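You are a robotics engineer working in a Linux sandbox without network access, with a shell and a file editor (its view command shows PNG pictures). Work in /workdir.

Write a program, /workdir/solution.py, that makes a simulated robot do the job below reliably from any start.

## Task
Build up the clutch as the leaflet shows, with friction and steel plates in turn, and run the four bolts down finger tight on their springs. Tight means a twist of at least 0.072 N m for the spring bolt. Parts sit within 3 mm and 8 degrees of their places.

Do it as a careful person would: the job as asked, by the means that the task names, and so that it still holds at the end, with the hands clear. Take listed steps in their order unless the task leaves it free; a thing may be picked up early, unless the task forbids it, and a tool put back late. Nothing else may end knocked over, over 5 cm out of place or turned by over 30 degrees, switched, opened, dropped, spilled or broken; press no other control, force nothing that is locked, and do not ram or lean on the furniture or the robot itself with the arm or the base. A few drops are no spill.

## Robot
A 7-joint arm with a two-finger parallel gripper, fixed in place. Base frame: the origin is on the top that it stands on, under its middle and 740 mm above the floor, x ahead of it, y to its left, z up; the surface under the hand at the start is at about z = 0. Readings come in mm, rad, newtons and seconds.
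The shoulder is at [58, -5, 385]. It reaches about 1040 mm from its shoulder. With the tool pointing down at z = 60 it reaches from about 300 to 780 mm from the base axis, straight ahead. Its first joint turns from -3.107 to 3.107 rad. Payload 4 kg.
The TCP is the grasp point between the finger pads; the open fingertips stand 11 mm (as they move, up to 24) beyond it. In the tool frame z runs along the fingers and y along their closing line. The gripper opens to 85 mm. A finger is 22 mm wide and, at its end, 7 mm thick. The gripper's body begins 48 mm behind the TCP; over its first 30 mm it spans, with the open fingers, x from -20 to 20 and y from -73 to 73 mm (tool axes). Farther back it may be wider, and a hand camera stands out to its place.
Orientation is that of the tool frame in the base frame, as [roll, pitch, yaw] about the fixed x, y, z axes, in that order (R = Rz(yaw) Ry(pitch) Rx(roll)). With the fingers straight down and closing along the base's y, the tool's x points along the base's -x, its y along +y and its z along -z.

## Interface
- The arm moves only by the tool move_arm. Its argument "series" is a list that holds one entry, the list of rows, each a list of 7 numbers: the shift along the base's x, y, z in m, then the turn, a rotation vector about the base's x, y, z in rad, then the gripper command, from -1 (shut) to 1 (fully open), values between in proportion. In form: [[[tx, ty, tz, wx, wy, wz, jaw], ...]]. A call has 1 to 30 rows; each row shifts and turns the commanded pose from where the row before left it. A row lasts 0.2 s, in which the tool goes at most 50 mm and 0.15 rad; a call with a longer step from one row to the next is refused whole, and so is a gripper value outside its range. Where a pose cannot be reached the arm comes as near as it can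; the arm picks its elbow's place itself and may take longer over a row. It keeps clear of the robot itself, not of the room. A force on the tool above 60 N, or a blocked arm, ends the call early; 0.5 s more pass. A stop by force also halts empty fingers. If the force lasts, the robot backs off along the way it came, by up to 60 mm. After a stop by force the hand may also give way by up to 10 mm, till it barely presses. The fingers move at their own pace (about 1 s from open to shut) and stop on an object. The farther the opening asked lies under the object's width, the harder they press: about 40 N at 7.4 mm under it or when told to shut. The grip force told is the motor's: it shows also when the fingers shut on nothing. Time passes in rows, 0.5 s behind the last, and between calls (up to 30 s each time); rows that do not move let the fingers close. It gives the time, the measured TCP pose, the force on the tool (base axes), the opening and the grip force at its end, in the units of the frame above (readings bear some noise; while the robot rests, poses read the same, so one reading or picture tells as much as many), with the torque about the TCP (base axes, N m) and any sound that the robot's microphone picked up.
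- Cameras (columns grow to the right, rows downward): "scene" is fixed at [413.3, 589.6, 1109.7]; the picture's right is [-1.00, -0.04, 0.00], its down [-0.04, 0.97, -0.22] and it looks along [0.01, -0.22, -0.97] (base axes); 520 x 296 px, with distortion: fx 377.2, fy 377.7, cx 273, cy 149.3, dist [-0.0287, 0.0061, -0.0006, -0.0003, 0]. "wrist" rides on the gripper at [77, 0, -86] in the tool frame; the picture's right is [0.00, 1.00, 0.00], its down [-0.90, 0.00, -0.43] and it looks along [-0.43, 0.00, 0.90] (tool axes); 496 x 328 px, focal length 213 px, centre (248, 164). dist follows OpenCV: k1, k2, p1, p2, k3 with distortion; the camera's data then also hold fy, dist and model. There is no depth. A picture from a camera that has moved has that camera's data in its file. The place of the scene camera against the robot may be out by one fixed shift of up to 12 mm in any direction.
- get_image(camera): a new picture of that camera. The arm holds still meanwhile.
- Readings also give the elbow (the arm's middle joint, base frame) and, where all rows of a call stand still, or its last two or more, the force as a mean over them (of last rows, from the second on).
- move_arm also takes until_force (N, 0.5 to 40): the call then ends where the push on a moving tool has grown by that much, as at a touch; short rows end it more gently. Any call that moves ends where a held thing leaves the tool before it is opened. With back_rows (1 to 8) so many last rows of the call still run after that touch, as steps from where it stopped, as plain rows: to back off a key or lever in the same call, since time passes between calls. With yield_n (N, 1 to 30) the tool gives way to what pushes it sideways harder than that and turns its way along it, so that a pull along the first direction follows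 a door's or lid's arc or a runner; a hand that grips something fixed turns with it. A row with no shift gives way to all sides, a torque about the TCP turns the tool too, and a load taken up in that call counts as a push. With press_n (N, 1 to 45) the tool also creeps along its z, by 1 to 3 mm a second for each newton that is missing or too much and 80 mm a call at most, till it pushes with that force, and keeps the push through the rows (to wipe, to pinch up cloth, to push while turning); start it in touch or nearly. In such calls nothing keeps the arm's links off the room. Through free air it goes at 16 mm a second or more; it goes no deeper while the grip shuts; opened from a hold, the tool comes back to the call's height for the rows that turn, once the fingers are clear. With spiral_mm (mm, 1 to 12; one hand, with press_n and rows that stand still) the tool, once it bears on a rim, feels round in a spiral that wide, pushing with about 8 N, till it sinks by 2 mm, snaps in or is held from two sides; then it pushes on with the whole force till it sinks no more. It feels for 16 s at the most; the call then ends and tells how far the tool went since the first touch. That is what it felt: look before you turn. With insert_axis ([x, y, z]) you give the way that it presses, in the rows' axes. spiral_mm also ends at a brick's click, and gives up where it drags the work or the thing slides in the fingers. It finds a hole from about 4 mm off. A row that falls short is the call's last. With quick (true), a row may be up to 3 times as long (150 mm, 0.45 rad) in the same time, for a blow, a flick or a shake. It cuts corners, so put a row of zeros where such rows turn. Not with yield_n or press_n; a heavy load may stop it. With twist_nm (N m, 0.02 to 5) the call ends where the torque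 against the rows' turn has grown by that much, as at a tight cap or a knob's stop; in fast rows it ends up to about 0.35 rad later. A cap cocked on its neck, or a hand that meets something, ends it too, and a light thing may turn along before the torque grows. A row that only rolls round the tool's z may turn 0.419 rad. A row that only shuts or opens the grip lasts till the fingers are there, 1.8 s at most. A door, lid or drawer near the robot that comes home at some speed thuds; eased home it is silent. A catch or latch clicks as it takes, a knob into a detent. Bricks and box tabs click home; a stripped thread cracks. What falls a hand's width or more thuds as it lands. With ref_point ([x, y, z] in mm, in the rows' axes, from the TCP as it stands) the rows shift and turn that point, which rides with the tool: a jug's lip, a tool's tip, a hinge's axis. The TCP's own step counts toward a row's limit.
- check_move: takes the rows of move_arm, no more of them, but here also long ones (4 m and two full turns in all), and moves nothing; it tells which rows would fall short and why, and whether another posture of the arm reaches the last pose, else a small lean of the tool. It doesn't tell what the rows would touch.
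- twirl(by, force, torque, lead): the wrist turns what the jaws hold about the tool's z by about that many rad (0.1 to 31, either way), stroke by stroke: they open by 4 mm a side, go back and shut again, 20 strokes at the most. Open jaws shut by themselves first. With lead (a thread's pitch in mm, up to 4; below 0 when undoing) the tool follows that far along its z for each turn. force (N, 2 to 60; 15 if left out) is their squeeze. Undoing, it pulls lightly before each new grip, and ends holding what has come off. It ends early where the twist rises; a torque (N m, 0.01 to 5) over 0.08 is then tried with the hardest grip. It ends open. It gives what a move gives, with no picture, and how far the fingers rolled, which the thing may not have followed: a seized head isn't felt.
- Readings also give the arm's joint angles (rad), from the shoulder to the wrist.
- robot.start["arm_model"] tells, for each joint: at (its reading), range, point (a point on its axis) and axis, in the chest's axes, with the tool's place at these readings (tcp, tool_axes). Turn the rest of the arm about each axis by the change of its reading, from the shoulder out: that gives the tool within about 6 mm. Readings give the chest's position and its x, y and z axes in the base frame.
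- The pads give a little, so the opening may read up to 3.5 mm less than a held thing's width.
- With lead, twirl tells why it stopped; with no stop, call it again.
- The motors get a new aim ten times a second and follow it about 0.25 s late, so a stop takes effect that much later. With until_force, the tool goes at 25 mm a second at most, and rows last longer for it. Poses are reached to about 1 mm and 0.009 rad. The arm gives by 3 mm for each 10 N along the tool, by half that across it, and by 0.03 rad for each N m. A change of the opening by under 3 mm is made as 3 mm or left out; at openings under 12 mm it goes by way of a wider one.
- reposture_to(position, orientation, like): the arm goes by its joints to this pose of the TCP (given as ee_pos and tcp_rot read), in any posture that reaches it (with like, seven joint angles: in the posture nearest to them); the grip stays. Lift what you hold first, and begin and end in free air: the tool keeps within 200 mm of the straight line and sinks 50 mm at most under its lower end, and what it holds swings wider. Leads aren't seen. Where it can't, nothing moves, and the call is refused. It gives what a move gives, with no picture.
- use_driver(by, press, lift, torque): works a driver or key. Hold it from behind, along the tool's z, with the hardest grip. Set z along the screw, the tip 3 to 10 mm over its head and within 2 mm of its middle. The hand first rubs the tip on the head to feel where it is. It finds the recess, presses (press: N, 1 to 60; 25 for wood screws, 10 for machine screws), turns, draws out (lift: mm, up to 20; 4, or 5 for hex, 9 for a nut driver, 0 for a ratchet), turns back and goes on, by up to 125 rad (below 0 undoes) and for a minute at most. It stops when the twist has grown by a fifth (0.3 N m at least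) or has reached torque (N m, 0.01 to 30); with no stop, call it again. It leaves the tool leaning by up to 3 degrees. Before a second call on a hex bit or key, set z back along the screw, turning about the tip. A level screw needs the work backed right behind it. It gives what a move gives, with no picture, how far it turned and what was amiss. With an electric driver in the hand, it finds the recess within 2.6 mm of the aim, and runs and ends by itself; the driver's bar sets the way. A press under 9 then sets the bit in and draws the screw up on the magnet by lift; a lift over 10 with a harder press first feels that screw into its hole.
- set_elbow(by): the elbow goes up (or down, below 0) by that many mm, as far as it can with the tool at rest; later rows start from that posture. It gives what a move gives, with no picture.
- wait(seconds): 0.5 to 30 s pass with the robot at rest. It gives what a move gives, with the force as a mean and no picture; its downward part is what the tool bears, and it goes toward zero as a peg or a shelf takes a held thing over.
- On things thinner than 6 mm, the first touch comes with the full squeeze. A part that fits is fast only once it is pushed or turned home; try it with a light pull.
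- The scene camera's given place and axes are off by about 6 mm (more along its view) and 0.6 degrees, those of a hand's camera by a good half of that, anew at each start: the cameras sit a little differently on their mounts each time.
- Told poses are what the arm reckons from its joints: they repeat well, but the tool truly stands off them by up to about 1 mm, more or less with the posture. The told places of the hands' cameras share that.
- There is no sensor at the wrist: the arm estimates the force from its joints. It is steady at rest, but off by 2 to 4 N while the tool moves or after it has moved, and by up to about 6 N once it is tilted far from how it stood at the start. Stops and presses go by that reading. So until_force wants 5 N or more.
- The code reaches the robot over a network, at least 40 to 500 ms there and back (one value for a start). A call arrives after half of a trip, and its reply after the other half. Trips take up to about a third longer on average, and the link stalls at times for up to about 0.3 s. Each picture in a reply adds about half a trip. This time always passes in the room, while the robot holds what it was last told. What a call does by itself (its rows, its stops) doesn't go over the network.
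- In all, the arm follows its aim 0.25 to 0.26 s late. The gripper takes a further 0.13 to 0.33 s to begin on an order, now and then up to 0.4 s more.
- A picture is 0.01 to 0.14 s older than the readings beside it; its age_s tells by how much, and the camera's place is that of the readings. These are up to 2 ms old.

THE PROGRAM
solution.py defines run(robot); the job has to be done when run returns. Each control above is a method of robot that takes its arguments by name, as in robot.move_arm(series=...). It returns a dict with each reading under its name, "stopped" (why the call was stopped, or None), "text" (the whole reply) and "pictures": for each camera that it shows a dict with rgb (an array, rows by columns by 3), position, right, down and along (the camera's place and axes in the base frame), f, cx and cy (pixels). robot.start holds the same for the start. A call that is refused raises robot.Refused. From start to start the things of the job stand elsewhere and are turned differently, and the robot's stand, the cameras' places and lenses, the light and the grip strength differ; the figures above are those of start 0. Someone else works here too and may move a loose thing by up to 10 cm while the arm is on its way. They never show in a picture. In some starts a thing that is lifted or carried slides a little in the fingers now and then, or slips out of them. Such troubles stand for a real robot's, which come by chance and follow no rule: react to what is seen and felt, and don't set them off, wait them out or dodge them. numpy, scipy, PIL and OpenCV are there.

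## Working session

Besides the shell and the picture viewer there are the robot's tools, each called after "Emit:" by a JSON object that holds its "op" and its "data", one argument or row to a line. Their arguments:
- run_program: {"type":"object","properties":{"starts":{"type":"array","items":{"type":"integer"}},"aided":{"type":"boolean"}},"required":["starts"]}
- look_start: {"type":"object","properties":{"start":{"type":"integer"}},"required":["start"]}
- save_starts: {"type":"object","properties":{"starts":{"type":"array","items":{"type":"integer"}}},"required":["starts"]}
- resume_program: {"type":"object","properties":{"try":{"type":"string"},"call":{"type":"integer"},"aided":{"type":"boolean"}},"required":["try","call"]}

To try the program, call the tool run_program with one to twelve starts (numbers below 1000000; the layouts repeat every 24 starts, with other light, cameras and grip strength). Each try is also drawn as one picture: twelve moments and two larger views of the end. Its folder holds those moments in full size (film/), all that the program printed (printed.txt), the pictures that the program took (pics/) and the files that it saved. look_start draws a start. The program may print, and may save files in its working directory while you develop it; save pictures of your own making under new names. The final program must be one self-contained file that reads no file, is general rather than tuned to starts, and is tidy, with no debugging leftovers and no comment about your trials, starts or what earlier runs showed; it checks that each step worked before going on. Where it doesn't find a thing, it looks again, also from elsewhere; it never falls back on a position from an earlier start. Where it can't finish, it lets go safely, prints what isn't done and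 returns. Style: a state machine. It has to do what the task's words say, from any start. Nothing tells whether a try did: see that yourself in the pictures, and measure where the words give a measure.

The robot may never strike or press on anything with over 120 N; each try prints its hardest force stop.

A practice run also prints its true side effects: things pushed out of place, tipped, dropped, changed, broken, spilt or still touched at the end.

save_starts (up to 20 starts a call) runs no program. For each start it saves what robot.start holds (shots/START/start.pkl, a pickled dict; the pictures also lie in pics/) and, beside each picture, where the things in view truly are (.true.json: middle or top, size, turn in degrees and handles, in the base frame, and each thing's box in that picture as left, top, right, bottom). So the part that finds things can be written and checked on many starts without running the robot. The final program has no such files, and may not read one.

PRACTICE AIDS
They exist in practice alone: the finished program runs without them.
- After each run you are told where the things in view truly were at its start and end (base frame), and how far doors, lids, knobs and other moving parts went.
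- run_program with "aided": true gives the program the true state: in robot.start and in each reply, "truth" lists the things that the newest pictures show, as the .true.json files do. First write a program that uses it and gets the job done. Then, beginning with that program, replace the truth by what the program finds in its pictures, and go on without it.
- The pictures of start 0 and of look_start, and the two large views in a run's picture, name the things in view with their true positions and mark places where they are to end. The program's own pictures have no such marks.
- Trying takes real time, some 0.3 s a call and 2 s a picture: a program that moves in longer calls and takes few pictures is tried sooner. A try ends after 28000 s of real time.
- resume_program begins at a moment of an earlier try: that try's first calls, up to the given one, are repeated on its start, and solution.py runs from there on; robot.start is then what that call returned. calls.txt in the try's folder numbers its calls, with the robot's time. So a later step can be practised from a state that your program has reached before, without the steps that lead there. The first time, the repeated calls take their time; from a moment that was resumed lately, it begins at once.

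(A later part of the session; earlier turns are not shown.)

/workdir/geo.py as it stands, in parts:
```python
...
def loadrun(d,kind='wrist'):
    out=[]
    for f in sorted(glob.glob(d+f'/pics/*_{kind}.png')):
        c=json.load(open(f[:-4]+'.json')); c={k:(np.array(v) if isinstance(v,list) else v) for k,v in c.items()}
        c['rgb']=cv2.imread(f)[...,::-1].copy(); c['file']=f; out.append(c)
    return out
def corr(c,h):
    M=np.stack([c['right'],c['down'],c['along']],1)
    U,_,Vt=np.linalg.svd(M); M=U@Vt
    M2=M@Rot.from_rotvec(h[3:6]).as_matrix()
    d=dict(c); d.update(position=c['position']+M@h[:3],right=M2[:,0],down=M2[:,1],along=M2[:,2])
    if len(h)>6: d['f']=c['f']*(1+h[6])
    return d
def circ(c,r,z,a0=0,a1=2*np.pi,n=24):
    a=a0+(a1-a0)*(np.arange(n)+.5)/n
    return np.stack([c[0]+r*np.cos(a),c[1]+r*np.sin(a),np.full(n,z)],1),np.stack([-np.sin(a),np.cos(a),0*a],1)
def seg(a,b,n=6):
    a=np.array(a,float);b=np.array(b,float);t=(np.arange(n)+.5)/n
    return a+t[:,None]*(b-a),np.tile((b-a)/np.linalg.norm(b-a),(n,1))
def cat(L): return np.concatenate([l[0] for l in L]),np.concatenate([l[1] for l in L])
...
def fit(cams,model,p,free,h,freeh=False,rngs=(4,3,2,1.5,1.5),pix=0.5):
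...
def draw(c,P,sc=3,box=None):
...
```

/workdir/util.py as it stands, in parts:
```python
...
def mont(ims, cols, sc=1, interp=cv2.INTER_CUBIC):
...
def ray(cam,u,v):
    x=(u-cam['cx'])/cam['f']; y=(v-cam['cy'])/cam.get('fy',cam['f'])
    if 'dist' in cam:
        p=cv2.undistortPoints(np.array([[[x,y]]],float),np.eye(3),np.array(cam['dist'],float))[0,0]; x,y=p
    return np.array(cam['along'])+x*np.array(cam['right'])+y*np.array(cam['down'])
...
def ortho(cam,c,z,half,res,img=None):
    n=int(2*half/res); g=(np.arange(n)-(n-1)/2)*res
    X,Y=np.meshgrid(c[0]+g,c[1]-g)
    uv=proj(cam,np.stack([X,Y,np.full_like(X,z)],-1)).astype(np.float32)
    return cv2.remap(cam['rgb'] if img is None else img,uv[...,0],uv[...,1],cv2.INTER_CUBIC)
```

View /workdir/v/a.png

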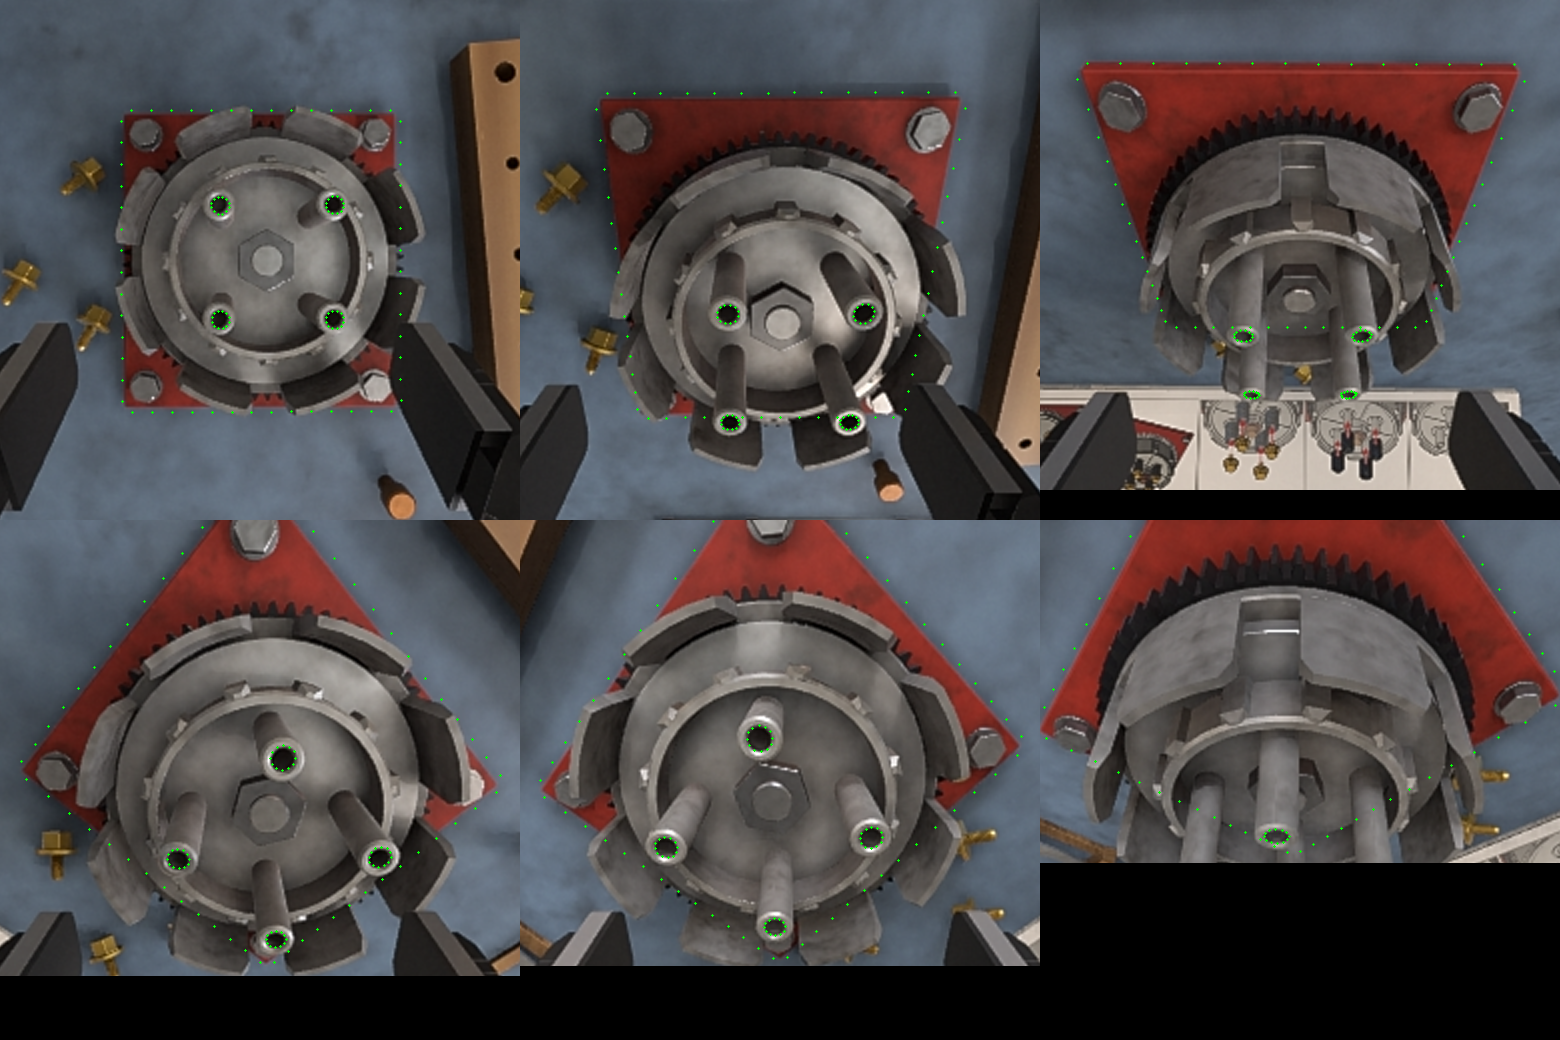

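```bash
cd /workdir; cat > t2.py <<'E'
from geo import *
import geo
A=loadrun('runs/004_start0'); B=loadrun('runs/005_start0')
cams=[A[i] for i in (2,3,4,5)]+[B[i] for i in (1,2,3,4,5,6,7,8,9,10)]
p,h=pickle.load(open('g1.pkl','rb'))
def place(p,PT):
    R=Rot.from_rotvec([0,0,p['yaw']]).as_matrix(); return PT[0]@R.T+[p['x'],p['y'],0],PT[1]@R.T
def posts(p): return place(p,cat([circ((sx*p['a'],sy*p['a']),p['rh'],p['zp'],n=12) for sx in(-1,1) for sy in (-1,1)]))
def base(p):
    c=[(-1,-1),(1,-1),(1,1),(-1,1)]; c=[(a*p['bx'],b*p['by'],p['zb']) for a,b in c]
    return place(p,cat([seg(c[i],c[(i+1)%4],14) for i in range(4)]))
def rim(p): return place(p,cat([circ((0,0),p[r],p['zr'],k*np.pi/4+.2,(k+1)*np.pi/4-.2,5) for k in range(8) for r in('ro','ri')]))
def hub(p): return place(p,cat([circ((0,0),p['hi'],p['zh'],n=40)]+[circ((0,0),p['ho'],p['zh'],k*np.pi/6+.15,(k+1)*np.pi/6-.15,2) for k in range(12)]))
def flange(p): return place(p,circ((0,0),p['fr'],p['zf'],n=40))
def stud(p): return place(p,circ((0,0),p['sr'],p['zs'],n=20))
# triangulate a few hand picked things
def px(u,v,ox,oy): return ((u-ox+.5)/3-.5+100,(v-oy+.5)/3-.5)
def tri(o):
    M=np.zeros((3,3));b=np.zeros(3)
    for i,uv in o.items():
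        c=corr(A[i],h); r=ray(c,*uv); r/=np.linalg.norm(r); Q=np.eye(3)-np.outer(r,r); M+=Q;b+=Q@c['position']
    P=np.linalg.solve(M,b); return (P-[p['x'],p['y'],0]).round(1)
print('stud',tri({2:px(497,493,0,0),3:px(1405,494,900,0),4:px(463,1205,0,780),5:px(1356,1230,900,780)}))
print('corner',tri({2:px(688,275,0,0),3:px(1669,159,900,0),4:px(162,884,0,780),5:px(1033,888,900,780)}))
print('cornerbolt',tri({2:px(661,305,0,0),3:px(1627,205,900,0),4:px(208,935,0,780),5:px(1088,945,900,780)}))
print('rim',tri({2:px(731,455,0,0),3:px(1679,465,900,0),4:px(415,935,0,780),5:px(1305,1085,900,780)}))
print('hub',tri({2:px(636,494,0,0),3:px(1563,494,900,0),4:px(463,1040,0,780),5:px(1360,1135,900,780)}))
print('flange',tri({2:px(680,494,0,0),4:px(463,952,0,780),5:px(1360,1029,900,780)}))
E
python3 t2.py
```

```text
stud [-0.3 -0.3 51.6]
corner [-77.7  70.6   7.3]
cornerbolt [-66.4  59.5  11.8]
rim [-11.9  59.   66.2]
hub [-1.  38.2 55.9]
flange [-0.6 55.3 41.6]
```

```bash
cd /workdir; python3 - <<'E'
s=open('t2.py').read()
s=s[:s.index('# triangulate')]+'''
p.update(bx=77.7,by=71,zb=6.5,ro=61,ri=58,zr=66,hi=38,ho=41,zh=56,fr=55.3,zf=41.6,sr=7,zs=51.6)
m=lambda p:cat([posts(p),base(p),rim(p),hub(p),flange(p),stud(p)])
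fr='x y yaw a rh zp bx by zb ro ri zr hi ho zh fr zf sr zs'.split()
p,h=fit(cams,m,p,fr,h,True,rngs=(3,2,2,1.5,1.5,1.2))
p,h=fit(cams,m,p,fr,h,True,rngs=(1.2,1.2))
pickle.dump((p,h),open('g2.pkl','wb'))
cv2.imwrite('v/a.png',mont([draw(corr(cams[i],h),m(p)[0],3,box=310) for i in (0,1,3,6,9,12)],3))
'''
open('t2.py','w').write(s)
E
python3 t2.py
```

```text
med res 0.273 3586 {'x': 389.83, 'y': 230.149, 'yaw': 0.002, 'a': 19.856, 'rh': 3.059, 'zp': 85.91, 'bx': 77.907, 'by': 72.002, 'zb': 6.972, 'ro': 61.516, 'ri': 58.871, 'zr': 67.027, 'hi': 37.911, 'ho': 41.158, 'zh': 57.682, 'fr': 55.502, 'zf': 41.821, 'sr': 6.683, 'zs': 52.313} [-1.1620e+00  2.8403e+00  7.1240e+00 -5.3000e-03  6.4000e-03 -1.8000e-03]
med res 0.273 3584 {'x': 389.831, 'y': 230.149, 'yaw': 0.002, 'a': 19.856, 'rh': 3.059, 'zp': 85.915, 'bx': 77.911, 'by': 72.002, 'zb': 6.969, 'ro': 61.517, 'ri': 58.872, 'zr': 67.031, 'hi': 37.912, 'ho': 41.146, 'zh': 57.69, 'fr': 55.494, 'zf': 41.847, 'sr': 6.692, 'zs': 52.283} [-1.1661e+00  2.8379e+00  7.1183e+00 -5.4000e-03  6.4000e-03 -1.8000e-03]
```

View /workdir/v/a.png

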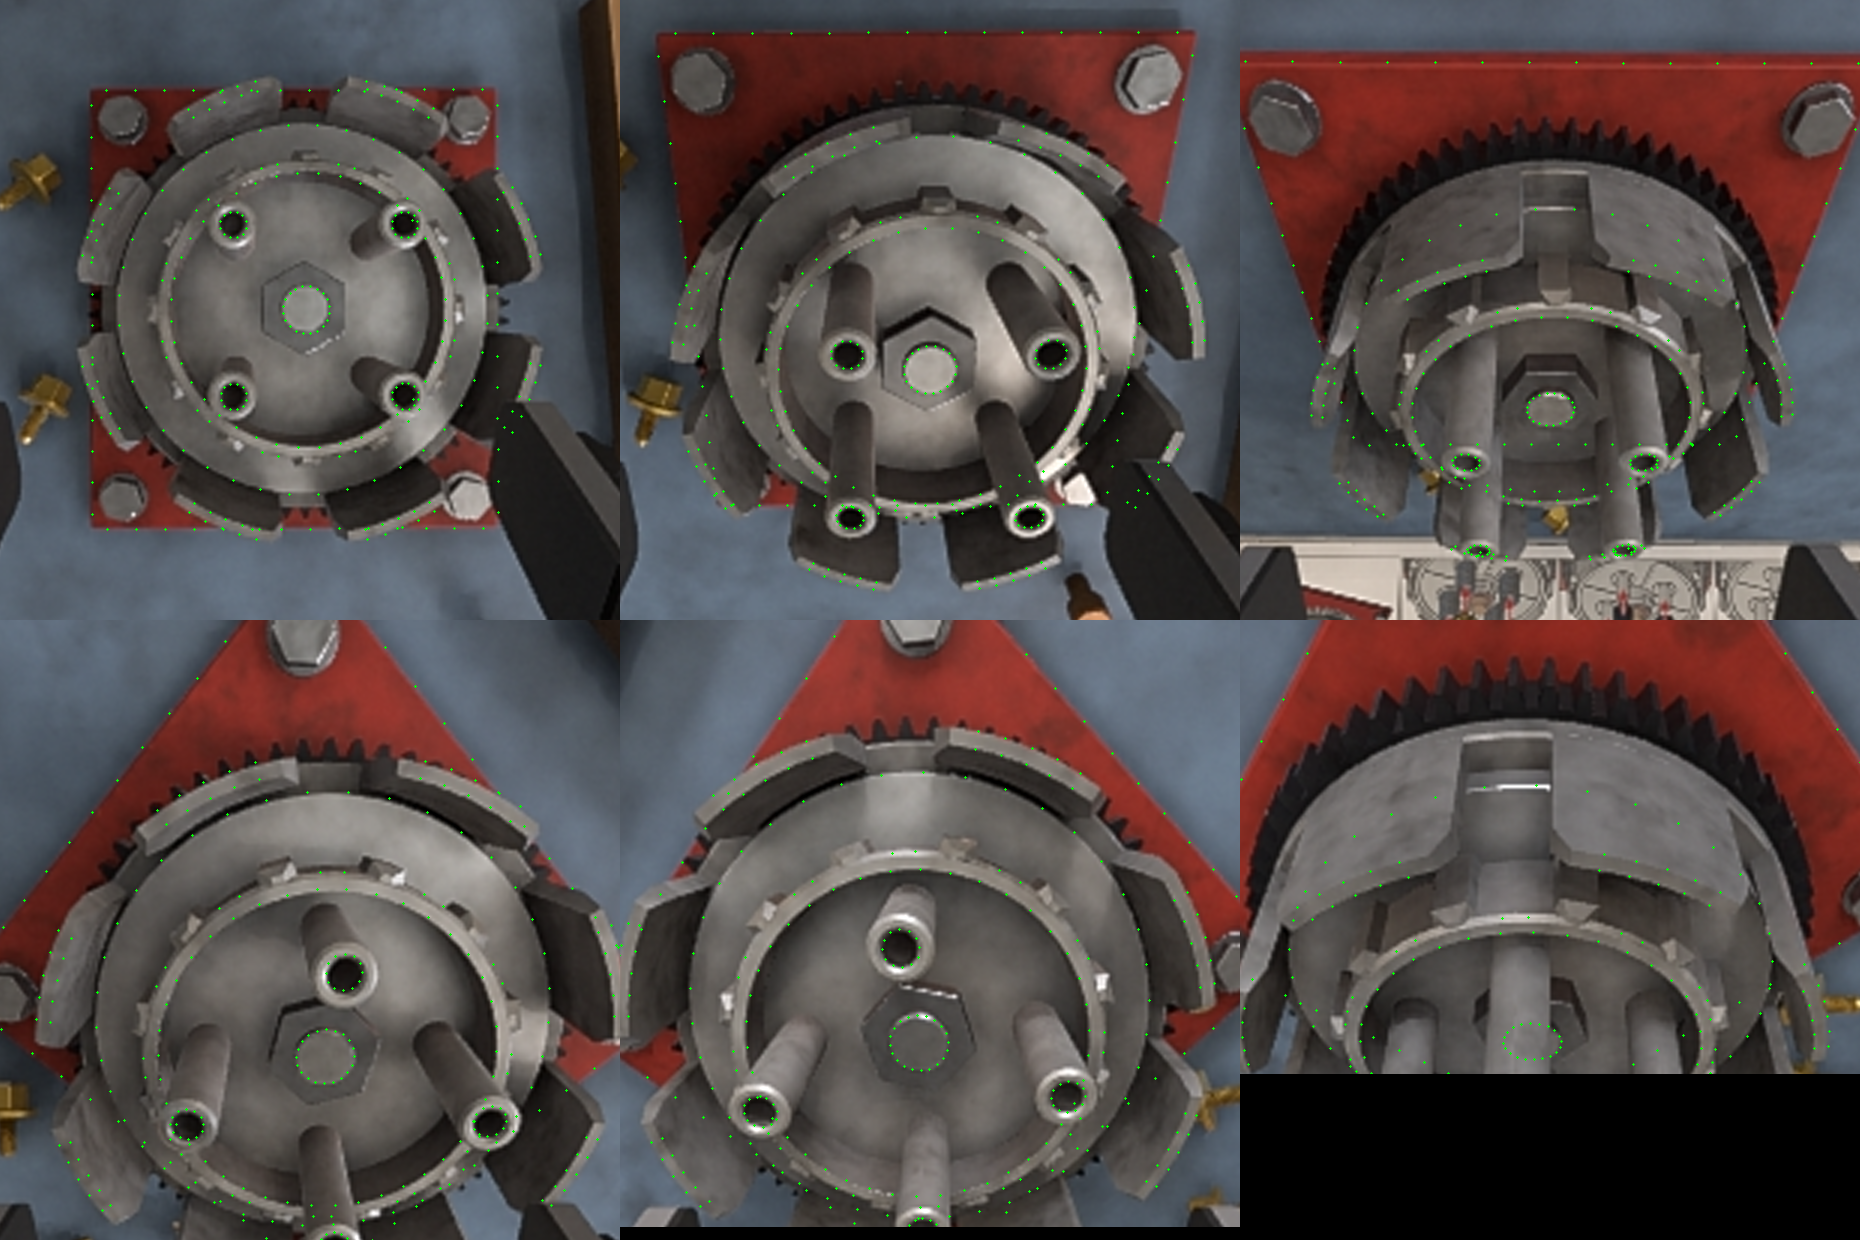

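```bash
cd /workdir; cat > t3.py <<'E'
from geo import *
A=loadrun('runs/004_start0'); B=loadrun('runs/005_start0')
p,h=pickle.load(open('g2.pkl','rb'))
def grid(im,half,res,step=10):
    im=im[...,::-1].copy(); n=im.shape[0]
    for k in range(-int(half//step),int(half//step)+1):
        x=int(round((n-1)/2+k*step/res))
        for j in range(-int(half//step),int(half//step)+1):
            y=int(round((n-1)/2+j*step/res)); cv2.drawMarker(im,(x,y),(0,255,0) if (k or j) else (0,0,255),cv2.MARKER_CROSS,5,1)
    return im
if __name__=='__main__':
    o=[grid(ortho(corr(A[19],h),(622,192),15,70,.2),70,.2),grid(ortho(corr(A[16],h),(193,429),14,70,.2),70,.2),grid(ortho(corr(B[4],h),(p['x'],p['y']),56,70,.2),70,.2),grid(ortho(corr(B[5],h),(p['x'],p['y']),67,70,.2),70,.2)]
    cv2.imwrite('v/a.png',mont(o,2))
    for i,c,z,ri in [(19,(622,192),15,45),(16,(193,429),14,42.5)]:
        q=dict(x=c[0],y=c[1],ro=55.5,ri=ri)
        fit([A[i]],lambda q:cat([circ((q['x'],q['y']),q['ro'],z,n=100),circ((q['x'],q['y']),q['ri'],z,n=100)]),q,['x','y','ro','ri'],h,rngs=(3,2,1.5))
E
python3 t3.py
```

```text
med res 0.244 194 {'x': 621.76, 'y': 192.149, 'ro': 55.798, 'ri': 44.836} [-1.1661e+00  2.8379e+00  7.1183e+00 -5.4000e-03  6.4000e-03 -1.8000e-03]
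med res 0.12 164 {'x': 192.468, 'y': 428.898, 'ro': 55.452, 'ri': 42.007} [-1.1661e+00  2.8379e+00  7.1183e+00 -5.4000e-03  6.4000e-03 -1.8000e-03]
```

View /workdir/v/a.png

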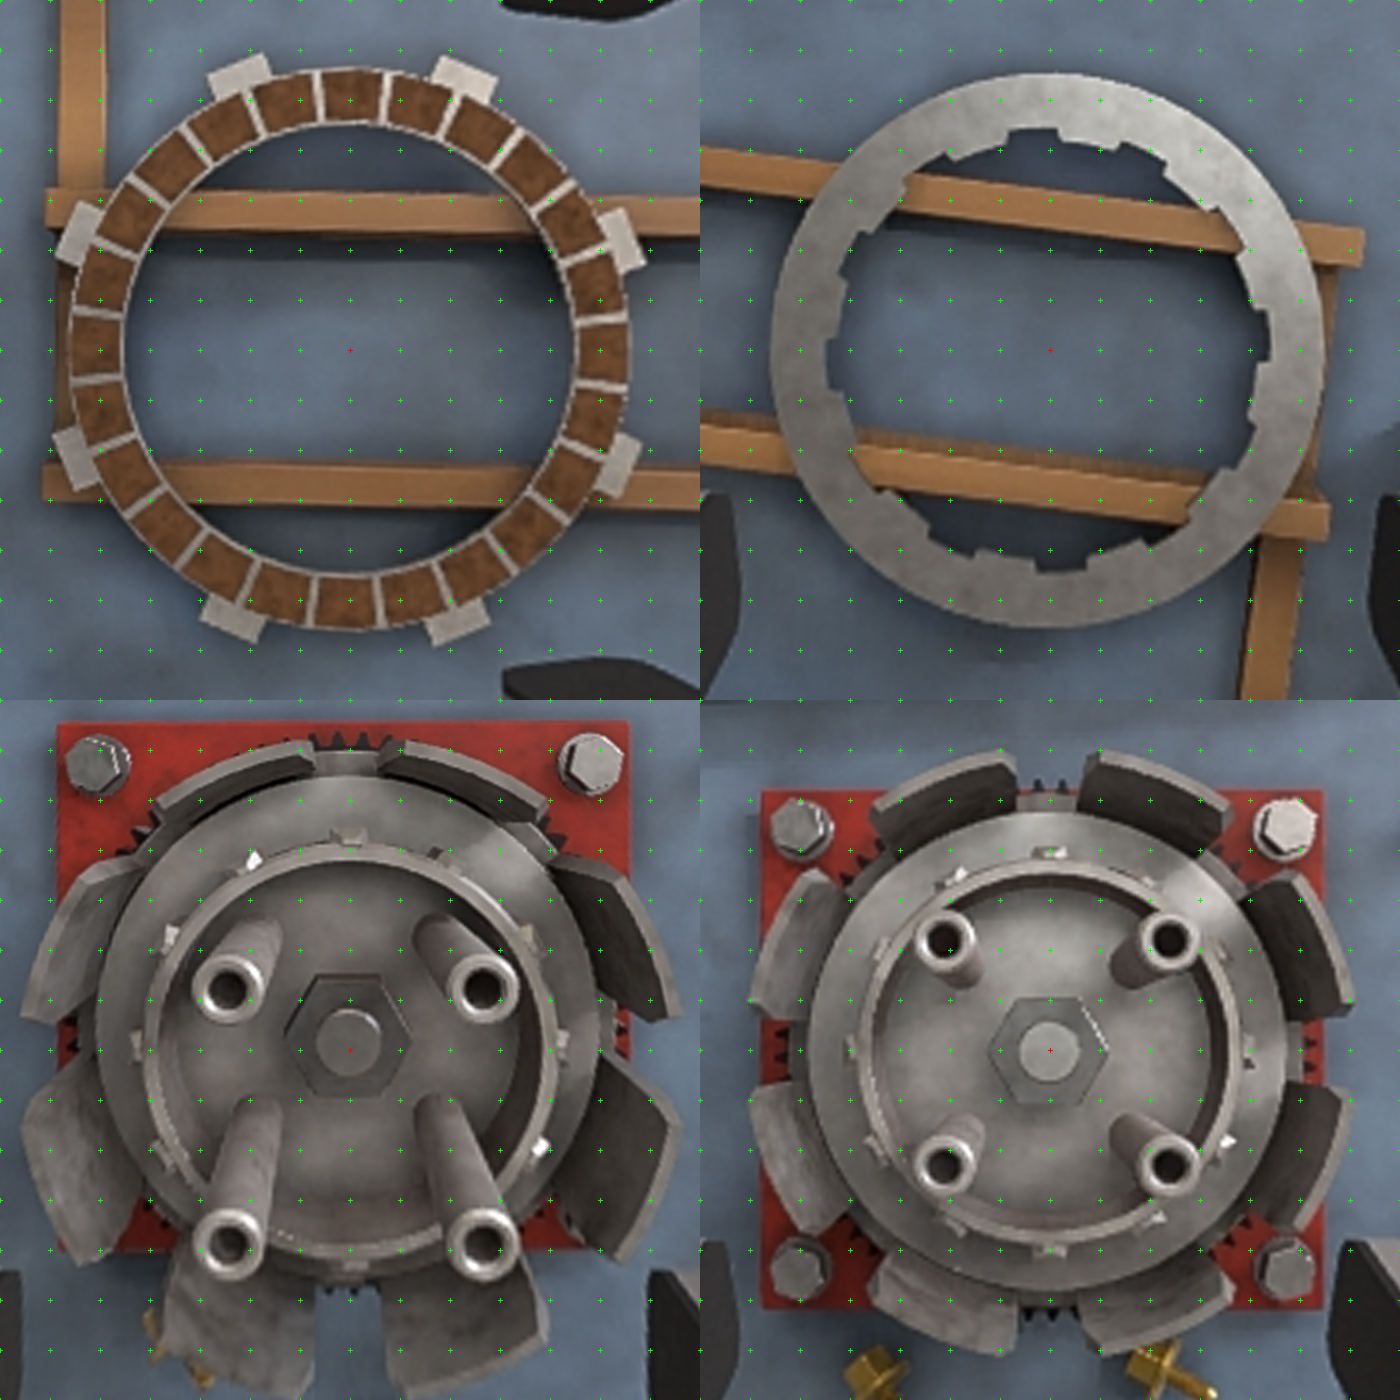

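```bash
cd /workdir
cat > t4.py <<'E'
from geo import *
from t3 import grid
A=loadrun('runs/004_start0'); B=loadrun('runs/005_start0')
p,h=pickle.load(open('g2.pkl','rb'))
def tri(o):
    M=np.zeros((3,3));b=np.zeros(3)
    for c,uv in o:
        c=corr(c,h); r=ray(c,*uv); r/=np.linalg.norm(r); Q=np.eye(3)-np.outer(r,r); M+=Q;b+=Q@c['position']
    return np.linalg.solve(M,b).round(1)
S=1.3
def q(u,v,col,row): return ((u-645*col)/S,(v-426*row)/S)
print('leaf bottom right',tri([(B[11],q(1621,172,2,0)),(B[12],q(325,604,0,1)),(B[9],q(930,272,1,0)),(A[7],(105,56))]))
print('leaf top right',tri([(B[11],q(1722,387,2,0)),(B[12],q(367,797,0,1))]))
print('leaf bottom left',tri([(B[12],q(627,507,0,1)),(A[7],(396,64)),(A[8],(348,27.5))]))
print('stand corner',tri([(B[11],q(1521,160,2,0)),(B[12],q(262,568,0,1))]))
print('pole',tri([(B[11],q(1482,265,2,0)),(B[12],q(172,650,0,1))]))
ims=[]
for s in (0,2,3,8,10,13):
    d=pickle.load(open(f'shots/{s}/start.pkl','rb')); c=d['pictures']['scene']
    ims.append(grid(ortho(c,(0,0),100,260,1),260,1,50))
cv2.imwrite('v/a.png',mont(ims,3))
E
python3 t4.py
```

```text
leaf bottom right [144.6  74.9  -2.6]
leaf top right [142.3 -80.5 263.6]
leaf bottom left [565.4  69.7   9. ]
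stand corner [121.9 215.5  76.1]
pole [-49.6 172.4 114.6]
```

View /workdir/v/a.png

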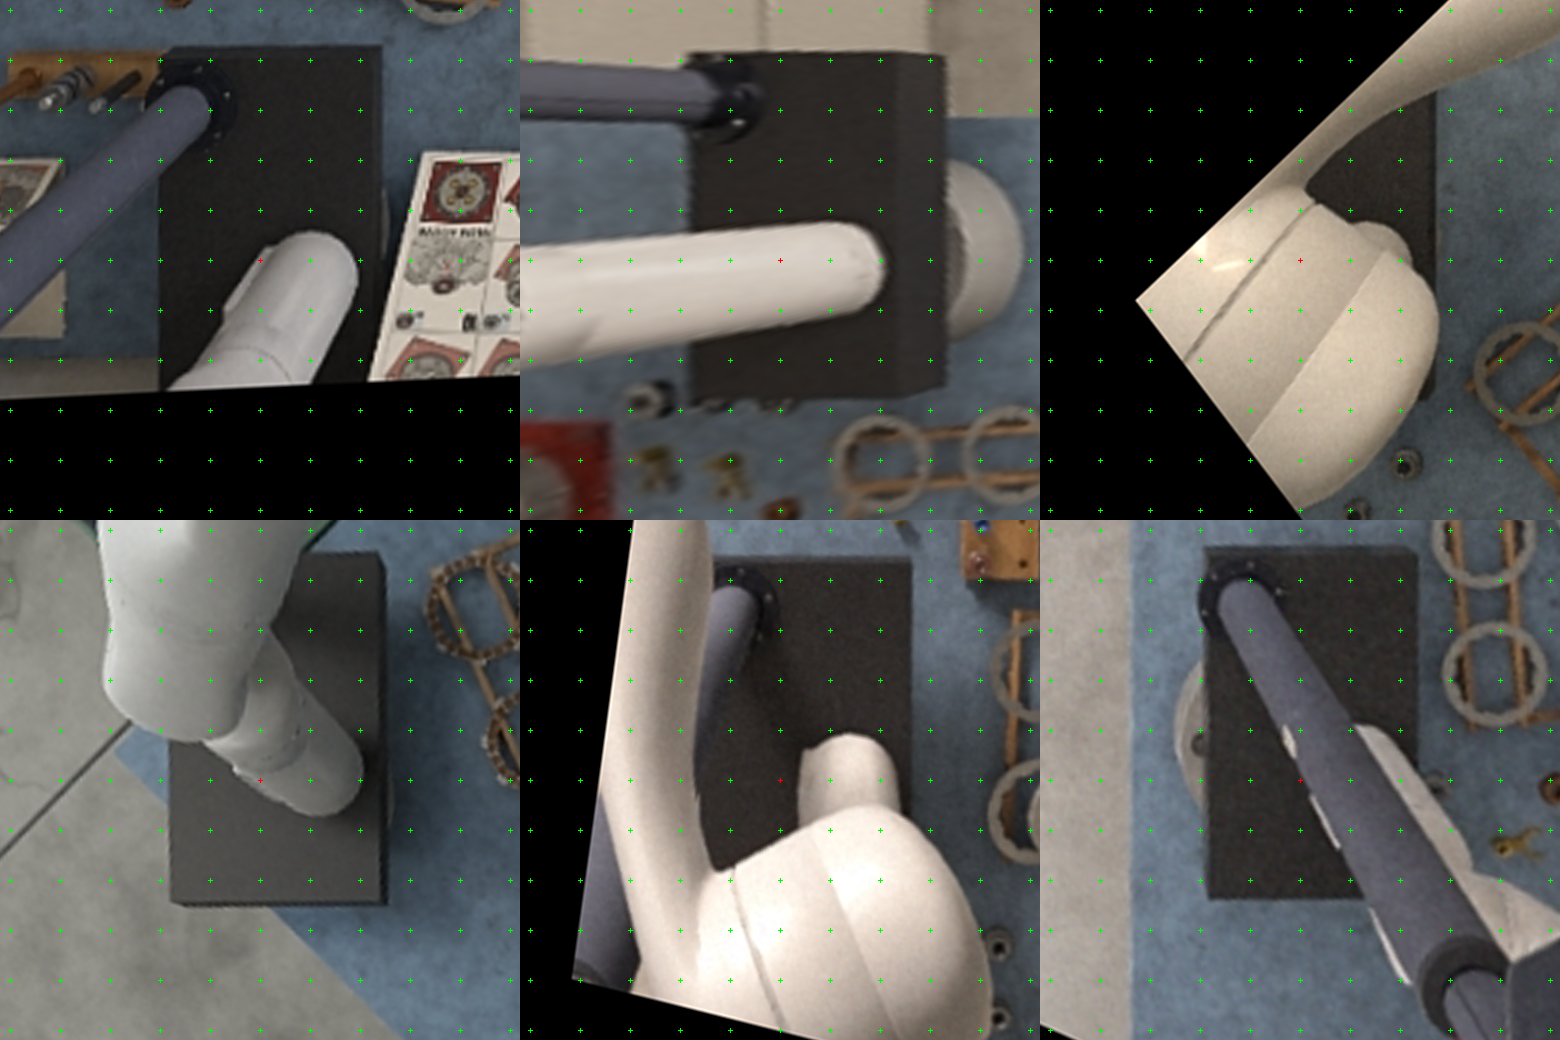

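```bash
cd /workdir
cat > exp.py <<'E'
import numpy as np, cv2, pickle, time
from scipy.spatial.transform import Rotation as Rot
def Rof(r): return Rot.from_euler('xyz',r['tcp_rot']).as_matrix()
def RV(v): return Rot.from_rotvec(v).as_matrix()
def down(yaw): return Rot.from_euler('xyz',[np.pi,0,np.pi+yaw]).as_matrix()
def U(a): return np.array([np.cos(a),np.sin(a),0])
class X:
    def __init__(s,robot):
        s.robot=robot; s.r=robot.start; s.jaw=1; s.log=[]
        if 'ee_pos' not in s.r: s.r=robot.wait(seconds=.5)
        s.jaw=-1 if s.r['grasp_force']>8 else min(1,s.r['grip_width']/42.5-1)
    def pr(s,tag=''):
        r=s.r; print(tag,r['time'],r['ee_pos'],r['tcp_rot'],'w',r['grip_width'],r['grasp_force'],'F',r['contact_force'],(r['stopped'] or '')[:40],{k:v for k,v in r.items() if k not in ('stopped','text','time','ee_pos','tcp_rot','contact_force','moment','grip_width','grasp_force','joint angles','elbow',"joints allow a turn about the tool's z of",'chest position','chest axes','truth','pictures') and not k.startswith('stopped') and not k.startswith('hardest')} or '')
    def go(s,p,R=None,step=40,tag=None,**kw):
        R=Rof(s.r) if R is None else R
        p=np.array(p,float); d=p-s.r['ee_pos']; w=Rot.from_matrix(R@Rof(s.r).T).as_rotvec()
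        n=int(max(1,np.ceil(np.linalg.norm(d)/step),np.ceil(np.linalg.norm(w)/.14)))
        rows=[[*(d/n/1000),*(w/n),s.jaw]]*n
        while rows:
            s.r=s.robot.move_arm(series=[rows[:30]],**kw); rows=rows[30:]
        e=s.r['ee_pos']-p
        if tag or np.abs(e).max()>2.5: s.pr((tag or 'OFF')+' err'+str(np.round(e,1)))
        return s.r
    def up(s,dz,**kw): return s.go(np.array(s.r['ee_pos'])+[0,0,dz],**kw)
    def grip(s,w,n=1):
        s.jaw=max(-1,min(1,w/42.5-1)); s.r=s.robot.move_arm(series=[[[0,0,0,0,0,0,s.jaw]]*n]); s.pr('grip%g'%w)
    def snap(s,name=None,cam='wrist',near=None):
        r=s.robot.get_image(camera=cam); s.log.append((s.r,r))
        if name:
            for t in r.get('truth',[]):
                if name in t['name'] and (near is None or np.hypot(t['centre'][0]-near[0],t['centre'][1]-near[1])<70): print('   T',t['name'],t['centre'],t['yaw'],t['tilt'])
        return r
    def truth(s,name,near):
        L=[t for t in s.log[-1][1]['truth'] if name in t['name']]
        return min(L,key=lambda t:np.hypot(t['centre'][0]-near[0],t['centre'][1]-near[1]))
    def save(s): pickle.dump(s.log,open('log.pkl','wb'))
BK=np.array([389.8,230.1,0])
E
cat > e1.py <<'E'
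def ring(x,name,c,yaw,ang,pang,rw,dz=1.0,op=20):
    # ang: direction centre->grip; camera yaw = ang-90deg
    c=np.array([c[0],c[1],0.]); R=down(ang-np.pi/2)
    x.go(c+U(ang)*rw+[0,0,150],R); x.grip(26)
    x.go(c+U(ang)*rw+[0,0,50],R); x.snap()
    x.go(c+U(ang)*rw+[0,0,36-dz],R,tag='at')
    x.grip(0); x.snap(name,near=c)
    x.up(110); x.snap(name,near=c)
    R=down(pang-np.pi/2); p=BK+U(pang)*rw
    x.go(p+[0,0,140],R); x.snap(name,near=BK)
    x.go(p+[0,0,93],R,tag='over'); x.snap(name,near=BK)
    x.grip(op); x.snap(name,near=BK)
    x.up(60); x.snap(name,near=BK)
def run(robot):
    x=X(robot); D=np.radians
    x.go([500,250,200],down(-1.5))
    for k in range(6):
        x.r=robot.move_arm(series=[[[.0003,0,0,0,0,0.002,1]]]); x.pr('small')
    for k in range(3):
        x.go([500,250,200],down(-1.5),tag='fix')
    ring(x,'friction',(622,192),-158,D(-0.5),D(22.5),50)
    ring(x,'steel',(193,429),-176,D(4),D(0),48)
    ring(x,'friction',(624,348),-158,D(-0.5),D(22.5),50)
    ring(x,'steel',(173,274),-132,D(18),D(0),48)
    x.save(); print('\n'*40+' '*3000)
E
cat exp.py e1.py > solution.py
```

```text
(no output)
```

Emit:
{"op": "run_program", "data": {
  "starts": [0],
  "aided": true
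}}

```text
start 0: the program ran to its end; ended at 67 s after 78 calls; force stops 0; side effects: none; picture: runs/006_start0/film.png
truly, at the start (base frame, mm): friction plate middle [780.0, 346.0, 14.0], turned -158.0 degrees; steel plate middle [193.0, 429.0, 13.0], turned -176.0 degrees; friction plate middle [624.0, 348.0, 14.0], turned -158.0 degrees; steel plate middle [46.0, 447.0, 18.0], turned -155.0 degrees; friction plate middle [778.0, 190.0, 14.0], turned -158.0 degrees; steel plate middle [173.0, 274.0, 13.0], turned -132.0 degrees; friction plate middle [622.0, 192.0, 14.0], turned -158.0 degrees; clutch pressure plate middle [18.0, 405.0, 21.0], turned 125.0 degrees; release bearing middle [292.0, 399.0, 24.0], turned -175.0 degrees; lifter pin middle [512.0, 299.0, 12.0], turned -117.0 degrees; clutch spring middle [475.0, 414.0, 34.0], turned -175.0 degrees; clutch spring middle [429.0, 410.0, 34.0], turned -175.0 degrees; clutch spring middle [383.0, 406.0, 34.0], turned -175.0 degrees; clutch spring middle [338.0, 402.0, 34.0], turned -175.0 degrees; spring bolt middle [581.0, 543.0, 10.0], turned -14.0 degrees; spring bolt middle [402.0, 103.0, 10.0], turned -148.0 degrees
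truly, at the end (base frame, mm): friction plate middle [780.0, 346.0, 14.0], turned -158.0 degrees; steel plate middle [391.0, 230.0, 46.0], turned 179.0 degrees; friction plate middle [528.0, 299.0, 8.0], turned -153.0 degrees; steel plate middle [46.0, 447.0, 18.0], turned -155.0 degrees; friction plate middle [778.0, 190.0, 14.0], turned -158.0 degrees; steel plate middle [173.0, 274.0, 13.0], turned -132.0 degrees; friction plate middle [390.0, 230.0, 44.0], turned -135.0 degrees; clutch pressure plate middle [18.0, 405.0, 21.0], turned 125.0 degrees; release bearing middle [292.0, 399.0, 24.0], turned -175.0 degrees; lifter pin middle [512.0, 299.0, 12.0], turned -117.0 degrees; clutch spring middle [475.0, 414.0, 34.0], turned -175.0 degrees; clutch spring middle [429.0, 410.0, 34.0], turned -175.0 degrees; clutch spring middle [383.0, 406.0, 34.0], turned -175.0 degrees; clutch spring middle [338.0, 402.0, 34.0], turned -175.0 degrees; spring bolt middle [581.0, 543.0, 10.0], turned -14.0 degrees; spring bolt middle [347.0, 136.0, 10.0], turned -103.0 degrees
```

```bash
cd /workdir; d=$(ls -d runs/* | tail -1); grep -v '^ *$' $d/printed.txt | cut -c1-200
```

```text
small 3.5 [499.4, 249.6, 199.7] [3.14, 0.002, 1.637] w 85.1 0.0 F [0.8, -0.4, 0.7]  
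small 4.3 [500.5, 249.7, 199.8] [3.14, 0.002, 1.646] w 85.1 0.1 F [0.7, -0.2, 0.9]  
small 5.1 [500.3, 249.7, 199.8] [3.14, 0.002, 1.646] w 85.1 0.1 F [0.7, -0.2, 0.9]  
small 5.9 [500.4, 249.7, 199.8] [3.14, 0.002, 1.646] w 85.1 0.1 F [0.7, -0.2, 0.9]  
small 6.7 [501.4, 249.6, 199.8] [3.14, 0.002, 1.646] w 85.1 0.0 F [-0.4, -0.2, 0.5]  
small 7.5 [501.3, 249.6, 199.8] [3.14, 0.002, 1.646] w 85.1 0.0 F [-0.4, -0.3, 0.6]  
fix err[ 0.5 -0.4 -0.3] 8.3 [500.5, 249.6, 199.7] [3.14, 0.002, 1.646] w 85.1 0.0 F [0.4, -0.5, 0.7]  
fix err[-0.6  0.7 -0.3] 9.1 [499.4, 250.7, 199.7] [-3.134, -0.009, 1.646] w 85.1 0.1 F [0.1, 0.3, 1.7]  
fix err[-0.1 -0.1  0.6] 9.9 [499.9, 249.9, 200.6] [3.14, 0.002, 1.637] w 85.1 0.0 F [0.8, -0.6, 2.9]  
grip26 13.3 [672.4, 191.0, 150.0] [3.138, 0.002, 1.566] w 26.3 0.0 F [-1.0, 1.9, 0.7]  {'mean force': [-0.99, 1.88, 0.8]}
at err[ 0.4 -0.4 -0.5] 15.4 [672.4, 191.2, 34.5] [-3.141, 0.001, 1.566] w 26.3 0.1 F [-1.2, -0.7, 1.7]  
grip0 17.2 [672.1, 191.1, 34.3] [-3.141, 0.001, 1.566] w 11.5 39.8 F [-0.8, -0.8, 1.8]  {'mean force': [-0.85, -0.78, 1.76]}
   T friction plate [622.0, 192.0, 14.0] -158.0 0
   T friction plate [621.0, 192.0, 124.0] -158.0 0
   T friction plate [389.0, 231.0, 119.0] -136.0 0
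over err[-0.2  0.3  0.2] 21.9 [435.8, 249.5, 93.2] [-3.14, 0.0, 1.962] w 11.5 39.4 F [-0.2, -0.2, 2.3]  
   T friction plate [389.0, 231.0, 73.0] -136.0 0
grip20 23.3 [438.4, 249.4, 93.8] [3.131, 0.004, 1.96] w 19.9 0.0 F [3.2, 0.3, 1.0]  {'mean force': [1.66, -0.09, 1.56]}
   T friction plate [390.0, 230.0, 44.0] -135.0 0
   T friction plate [390.0, 230.0, 44.0] -135.0 0
grip26 27.7 [240.8, 432.2, 149.3] [3.14, -0.005, 1.644] w 26.3 0.0 F [-1.3, -0.5, 1.5]  {'mean force': [-1.26, -0.65, 1.47]}
at err[-0.1  0.3  0.1] 29.8 [240.8, 432.6, 35.1] [-3.142, -0.004, 1.635] w 26.3 0.0 F [0.3, 0.6, 3.0]  
grip0 31.2 [240.8, 432.6, 35.0] [-3.142, -0.004, 1.635] w 14.3 40.1 F [0.5, 0.6, 3.1]  {'mean force': [0.45, 0.63, 3.12]}
   T steel plate [193.0, 429.0, 13.0] -177.0 0
   T steel plate [193.0, 429.0, 123.0] -177.0 0
   T steel plate [390.0, 230.0, 117.0] 179.0 1
over err[ 0.1 -0.1  0.7] 36.0 [437.9, 230.0, 93.7] [3.141, -0.003, 1.572] w 14.3 40.1 F [1.9, -0.6, 1.3]  
   T steel plate [389.0, 230.0, 71.0] 179.0 0
grip20 37.3 [437.7, 229.8, 93.8] [3.141, -0.003, 1.572] w 20.4 0.0 F [1.7, -0.1, 1.6]  {'mean force': [1.71, -0.14, 1.41]}
   T steel plate [391.0, 230.0, 46.0] 179.0 0
   T steel plate [391.0, 230.0, 46.0] 179.0 0
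grip26 42.1 [673.7, 347.8, 150.1] [-3.14, -0.004, 1.562] w 26.3 0.0 F [0.4, -1.0, 1.5]  {'mean force': [0.43, -1.07, 1.54]}
at err[-1.2 -0.5 -1.6] 44.3 [672.8, 347.1, 33.4] [3.14, 0.003, 1.562] w 26.3 0.0 F [0.6, -0.4, 0.3]  
grip0 45.7 [672.8, 347.0, 33.2] [3.138, 0.003, 1.562] w 11.2 39.5 F [1.2, -0.1, 0.2]  {'mean force': [0.94, -0.21, 0.43]}
   T friction plate [622.0, 348.0, 14.0] -158.0 0
   T friction plate [622.0, 348.0, 125.0] -158.0 0
OFF err[72.  29.6  2.2] 49.0 [508.0, 278.8, 142.2] [3.14, -0.002, 1.838] w 0.0 28.7 F [1.2, -1.2, 0.5] stopped in row 5: the held thing left th 
   T friction plate [390.0, 230.0, 44.0] -135.0 0
over err[ 0.   0.1 -0.2] 50.3 [436.0, 249.3, 92.8] [3.14, 0.0, 1.962] w 0.0 28.2 F [0.6, -0.1, 0.1]  
   T friction plate [390.0, 230.0, 44.0] -135.0 0
grip20 52.0 [438.5, 249.3, 93.4] [3.138, 0.0, 1.96] w 19.6 0.1 F [3.5, 0.4, -0.8]  {'mean force': [1.99, 0.23, -0.29]}
   T friction plate [390.0, 230.0, 44.0] -135.0 0
OFF err[-3.  -0.4 -0.1] 53.1 [435.5, 248.9, 153.3] [3.14, 0.0, 1.962] w 19.9 0.0 F [0.9, -0.3, 0.6]  
   T friction plate [390.0, 230.0, 44.0] -135.0 0
grip26 56.2 [219.9, 289.2, 149.5] [-3.14, 0.002, 1.887] w 26.0 0.1 F [2.1, 0.3, 0.6]  {'mean force': [2.07, 0.43, 0.36]}
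at err[0.  0.5 0.8] 58.5 [218.7, 289.3, 35.8] [3.14, -0.005, 1.887] w 26.0 0.0 F [-0.2, 0.3, 4.0]  
grip0 60.2 [217.7, 288.1, 37.5] [3.142, -0.005, 1.887] w 0.0 30.0 F [-1.4, 0.3, 6.4]  {'mean force': [-0.69, 0.43, 5.25]}
   T steel plate [173.0, 274.0, 13.0] -132.0 0
OFF err[  1.    0.  -37.4] 61.2 [218.7, 288.1, 110.1] [3.136, -0.007, 1.887] w 0.0 32.8 F [1.3, -1.2, 0.8] stopped in row 3: the held thing left th 
   T steel plate [173.0, 274.0, 13.0] -132.0 0
   T steel plate [391.0, 230.0, 46.0] 179.0 0
over err[-0.3  0.7  0.2] 64.3 [437.5, 230.8, 93.2] [3.138, 0.005, 1.571] w 0.0 32.4 F [0.4, 0.1, 1.7]  
   T steel plate [391.0, 230.0, 46.0] 179.0 0
grip20 65.8 [437.6, 230.8, 93.4] [3.138, 0.005, 1.571] w 19.9 0.0 F [0.5, 0.3, 1.7]  {'mean force': [0.52, 0.25, 1.64]}
   T steel plate [391.0, 230.0, 46.0] 179.0 0
   T steel plate [391.0, 230.0, 46.0] 179.0 0
```

```bash
cd /workdir
python3 -c "
from util import *
L=pickle.load(open('runs/006_start0/log.pkl','rb'))
ims=[b['pictures']['wrist']['rgb'][...,::-1].copy() for a,b in L]
cv2.imwrite('v/a.png',mont([ims[i] for i in (1,2,4,6,11,13,17,21,22)],3,1.3))
"
```

```text
(no output)
```

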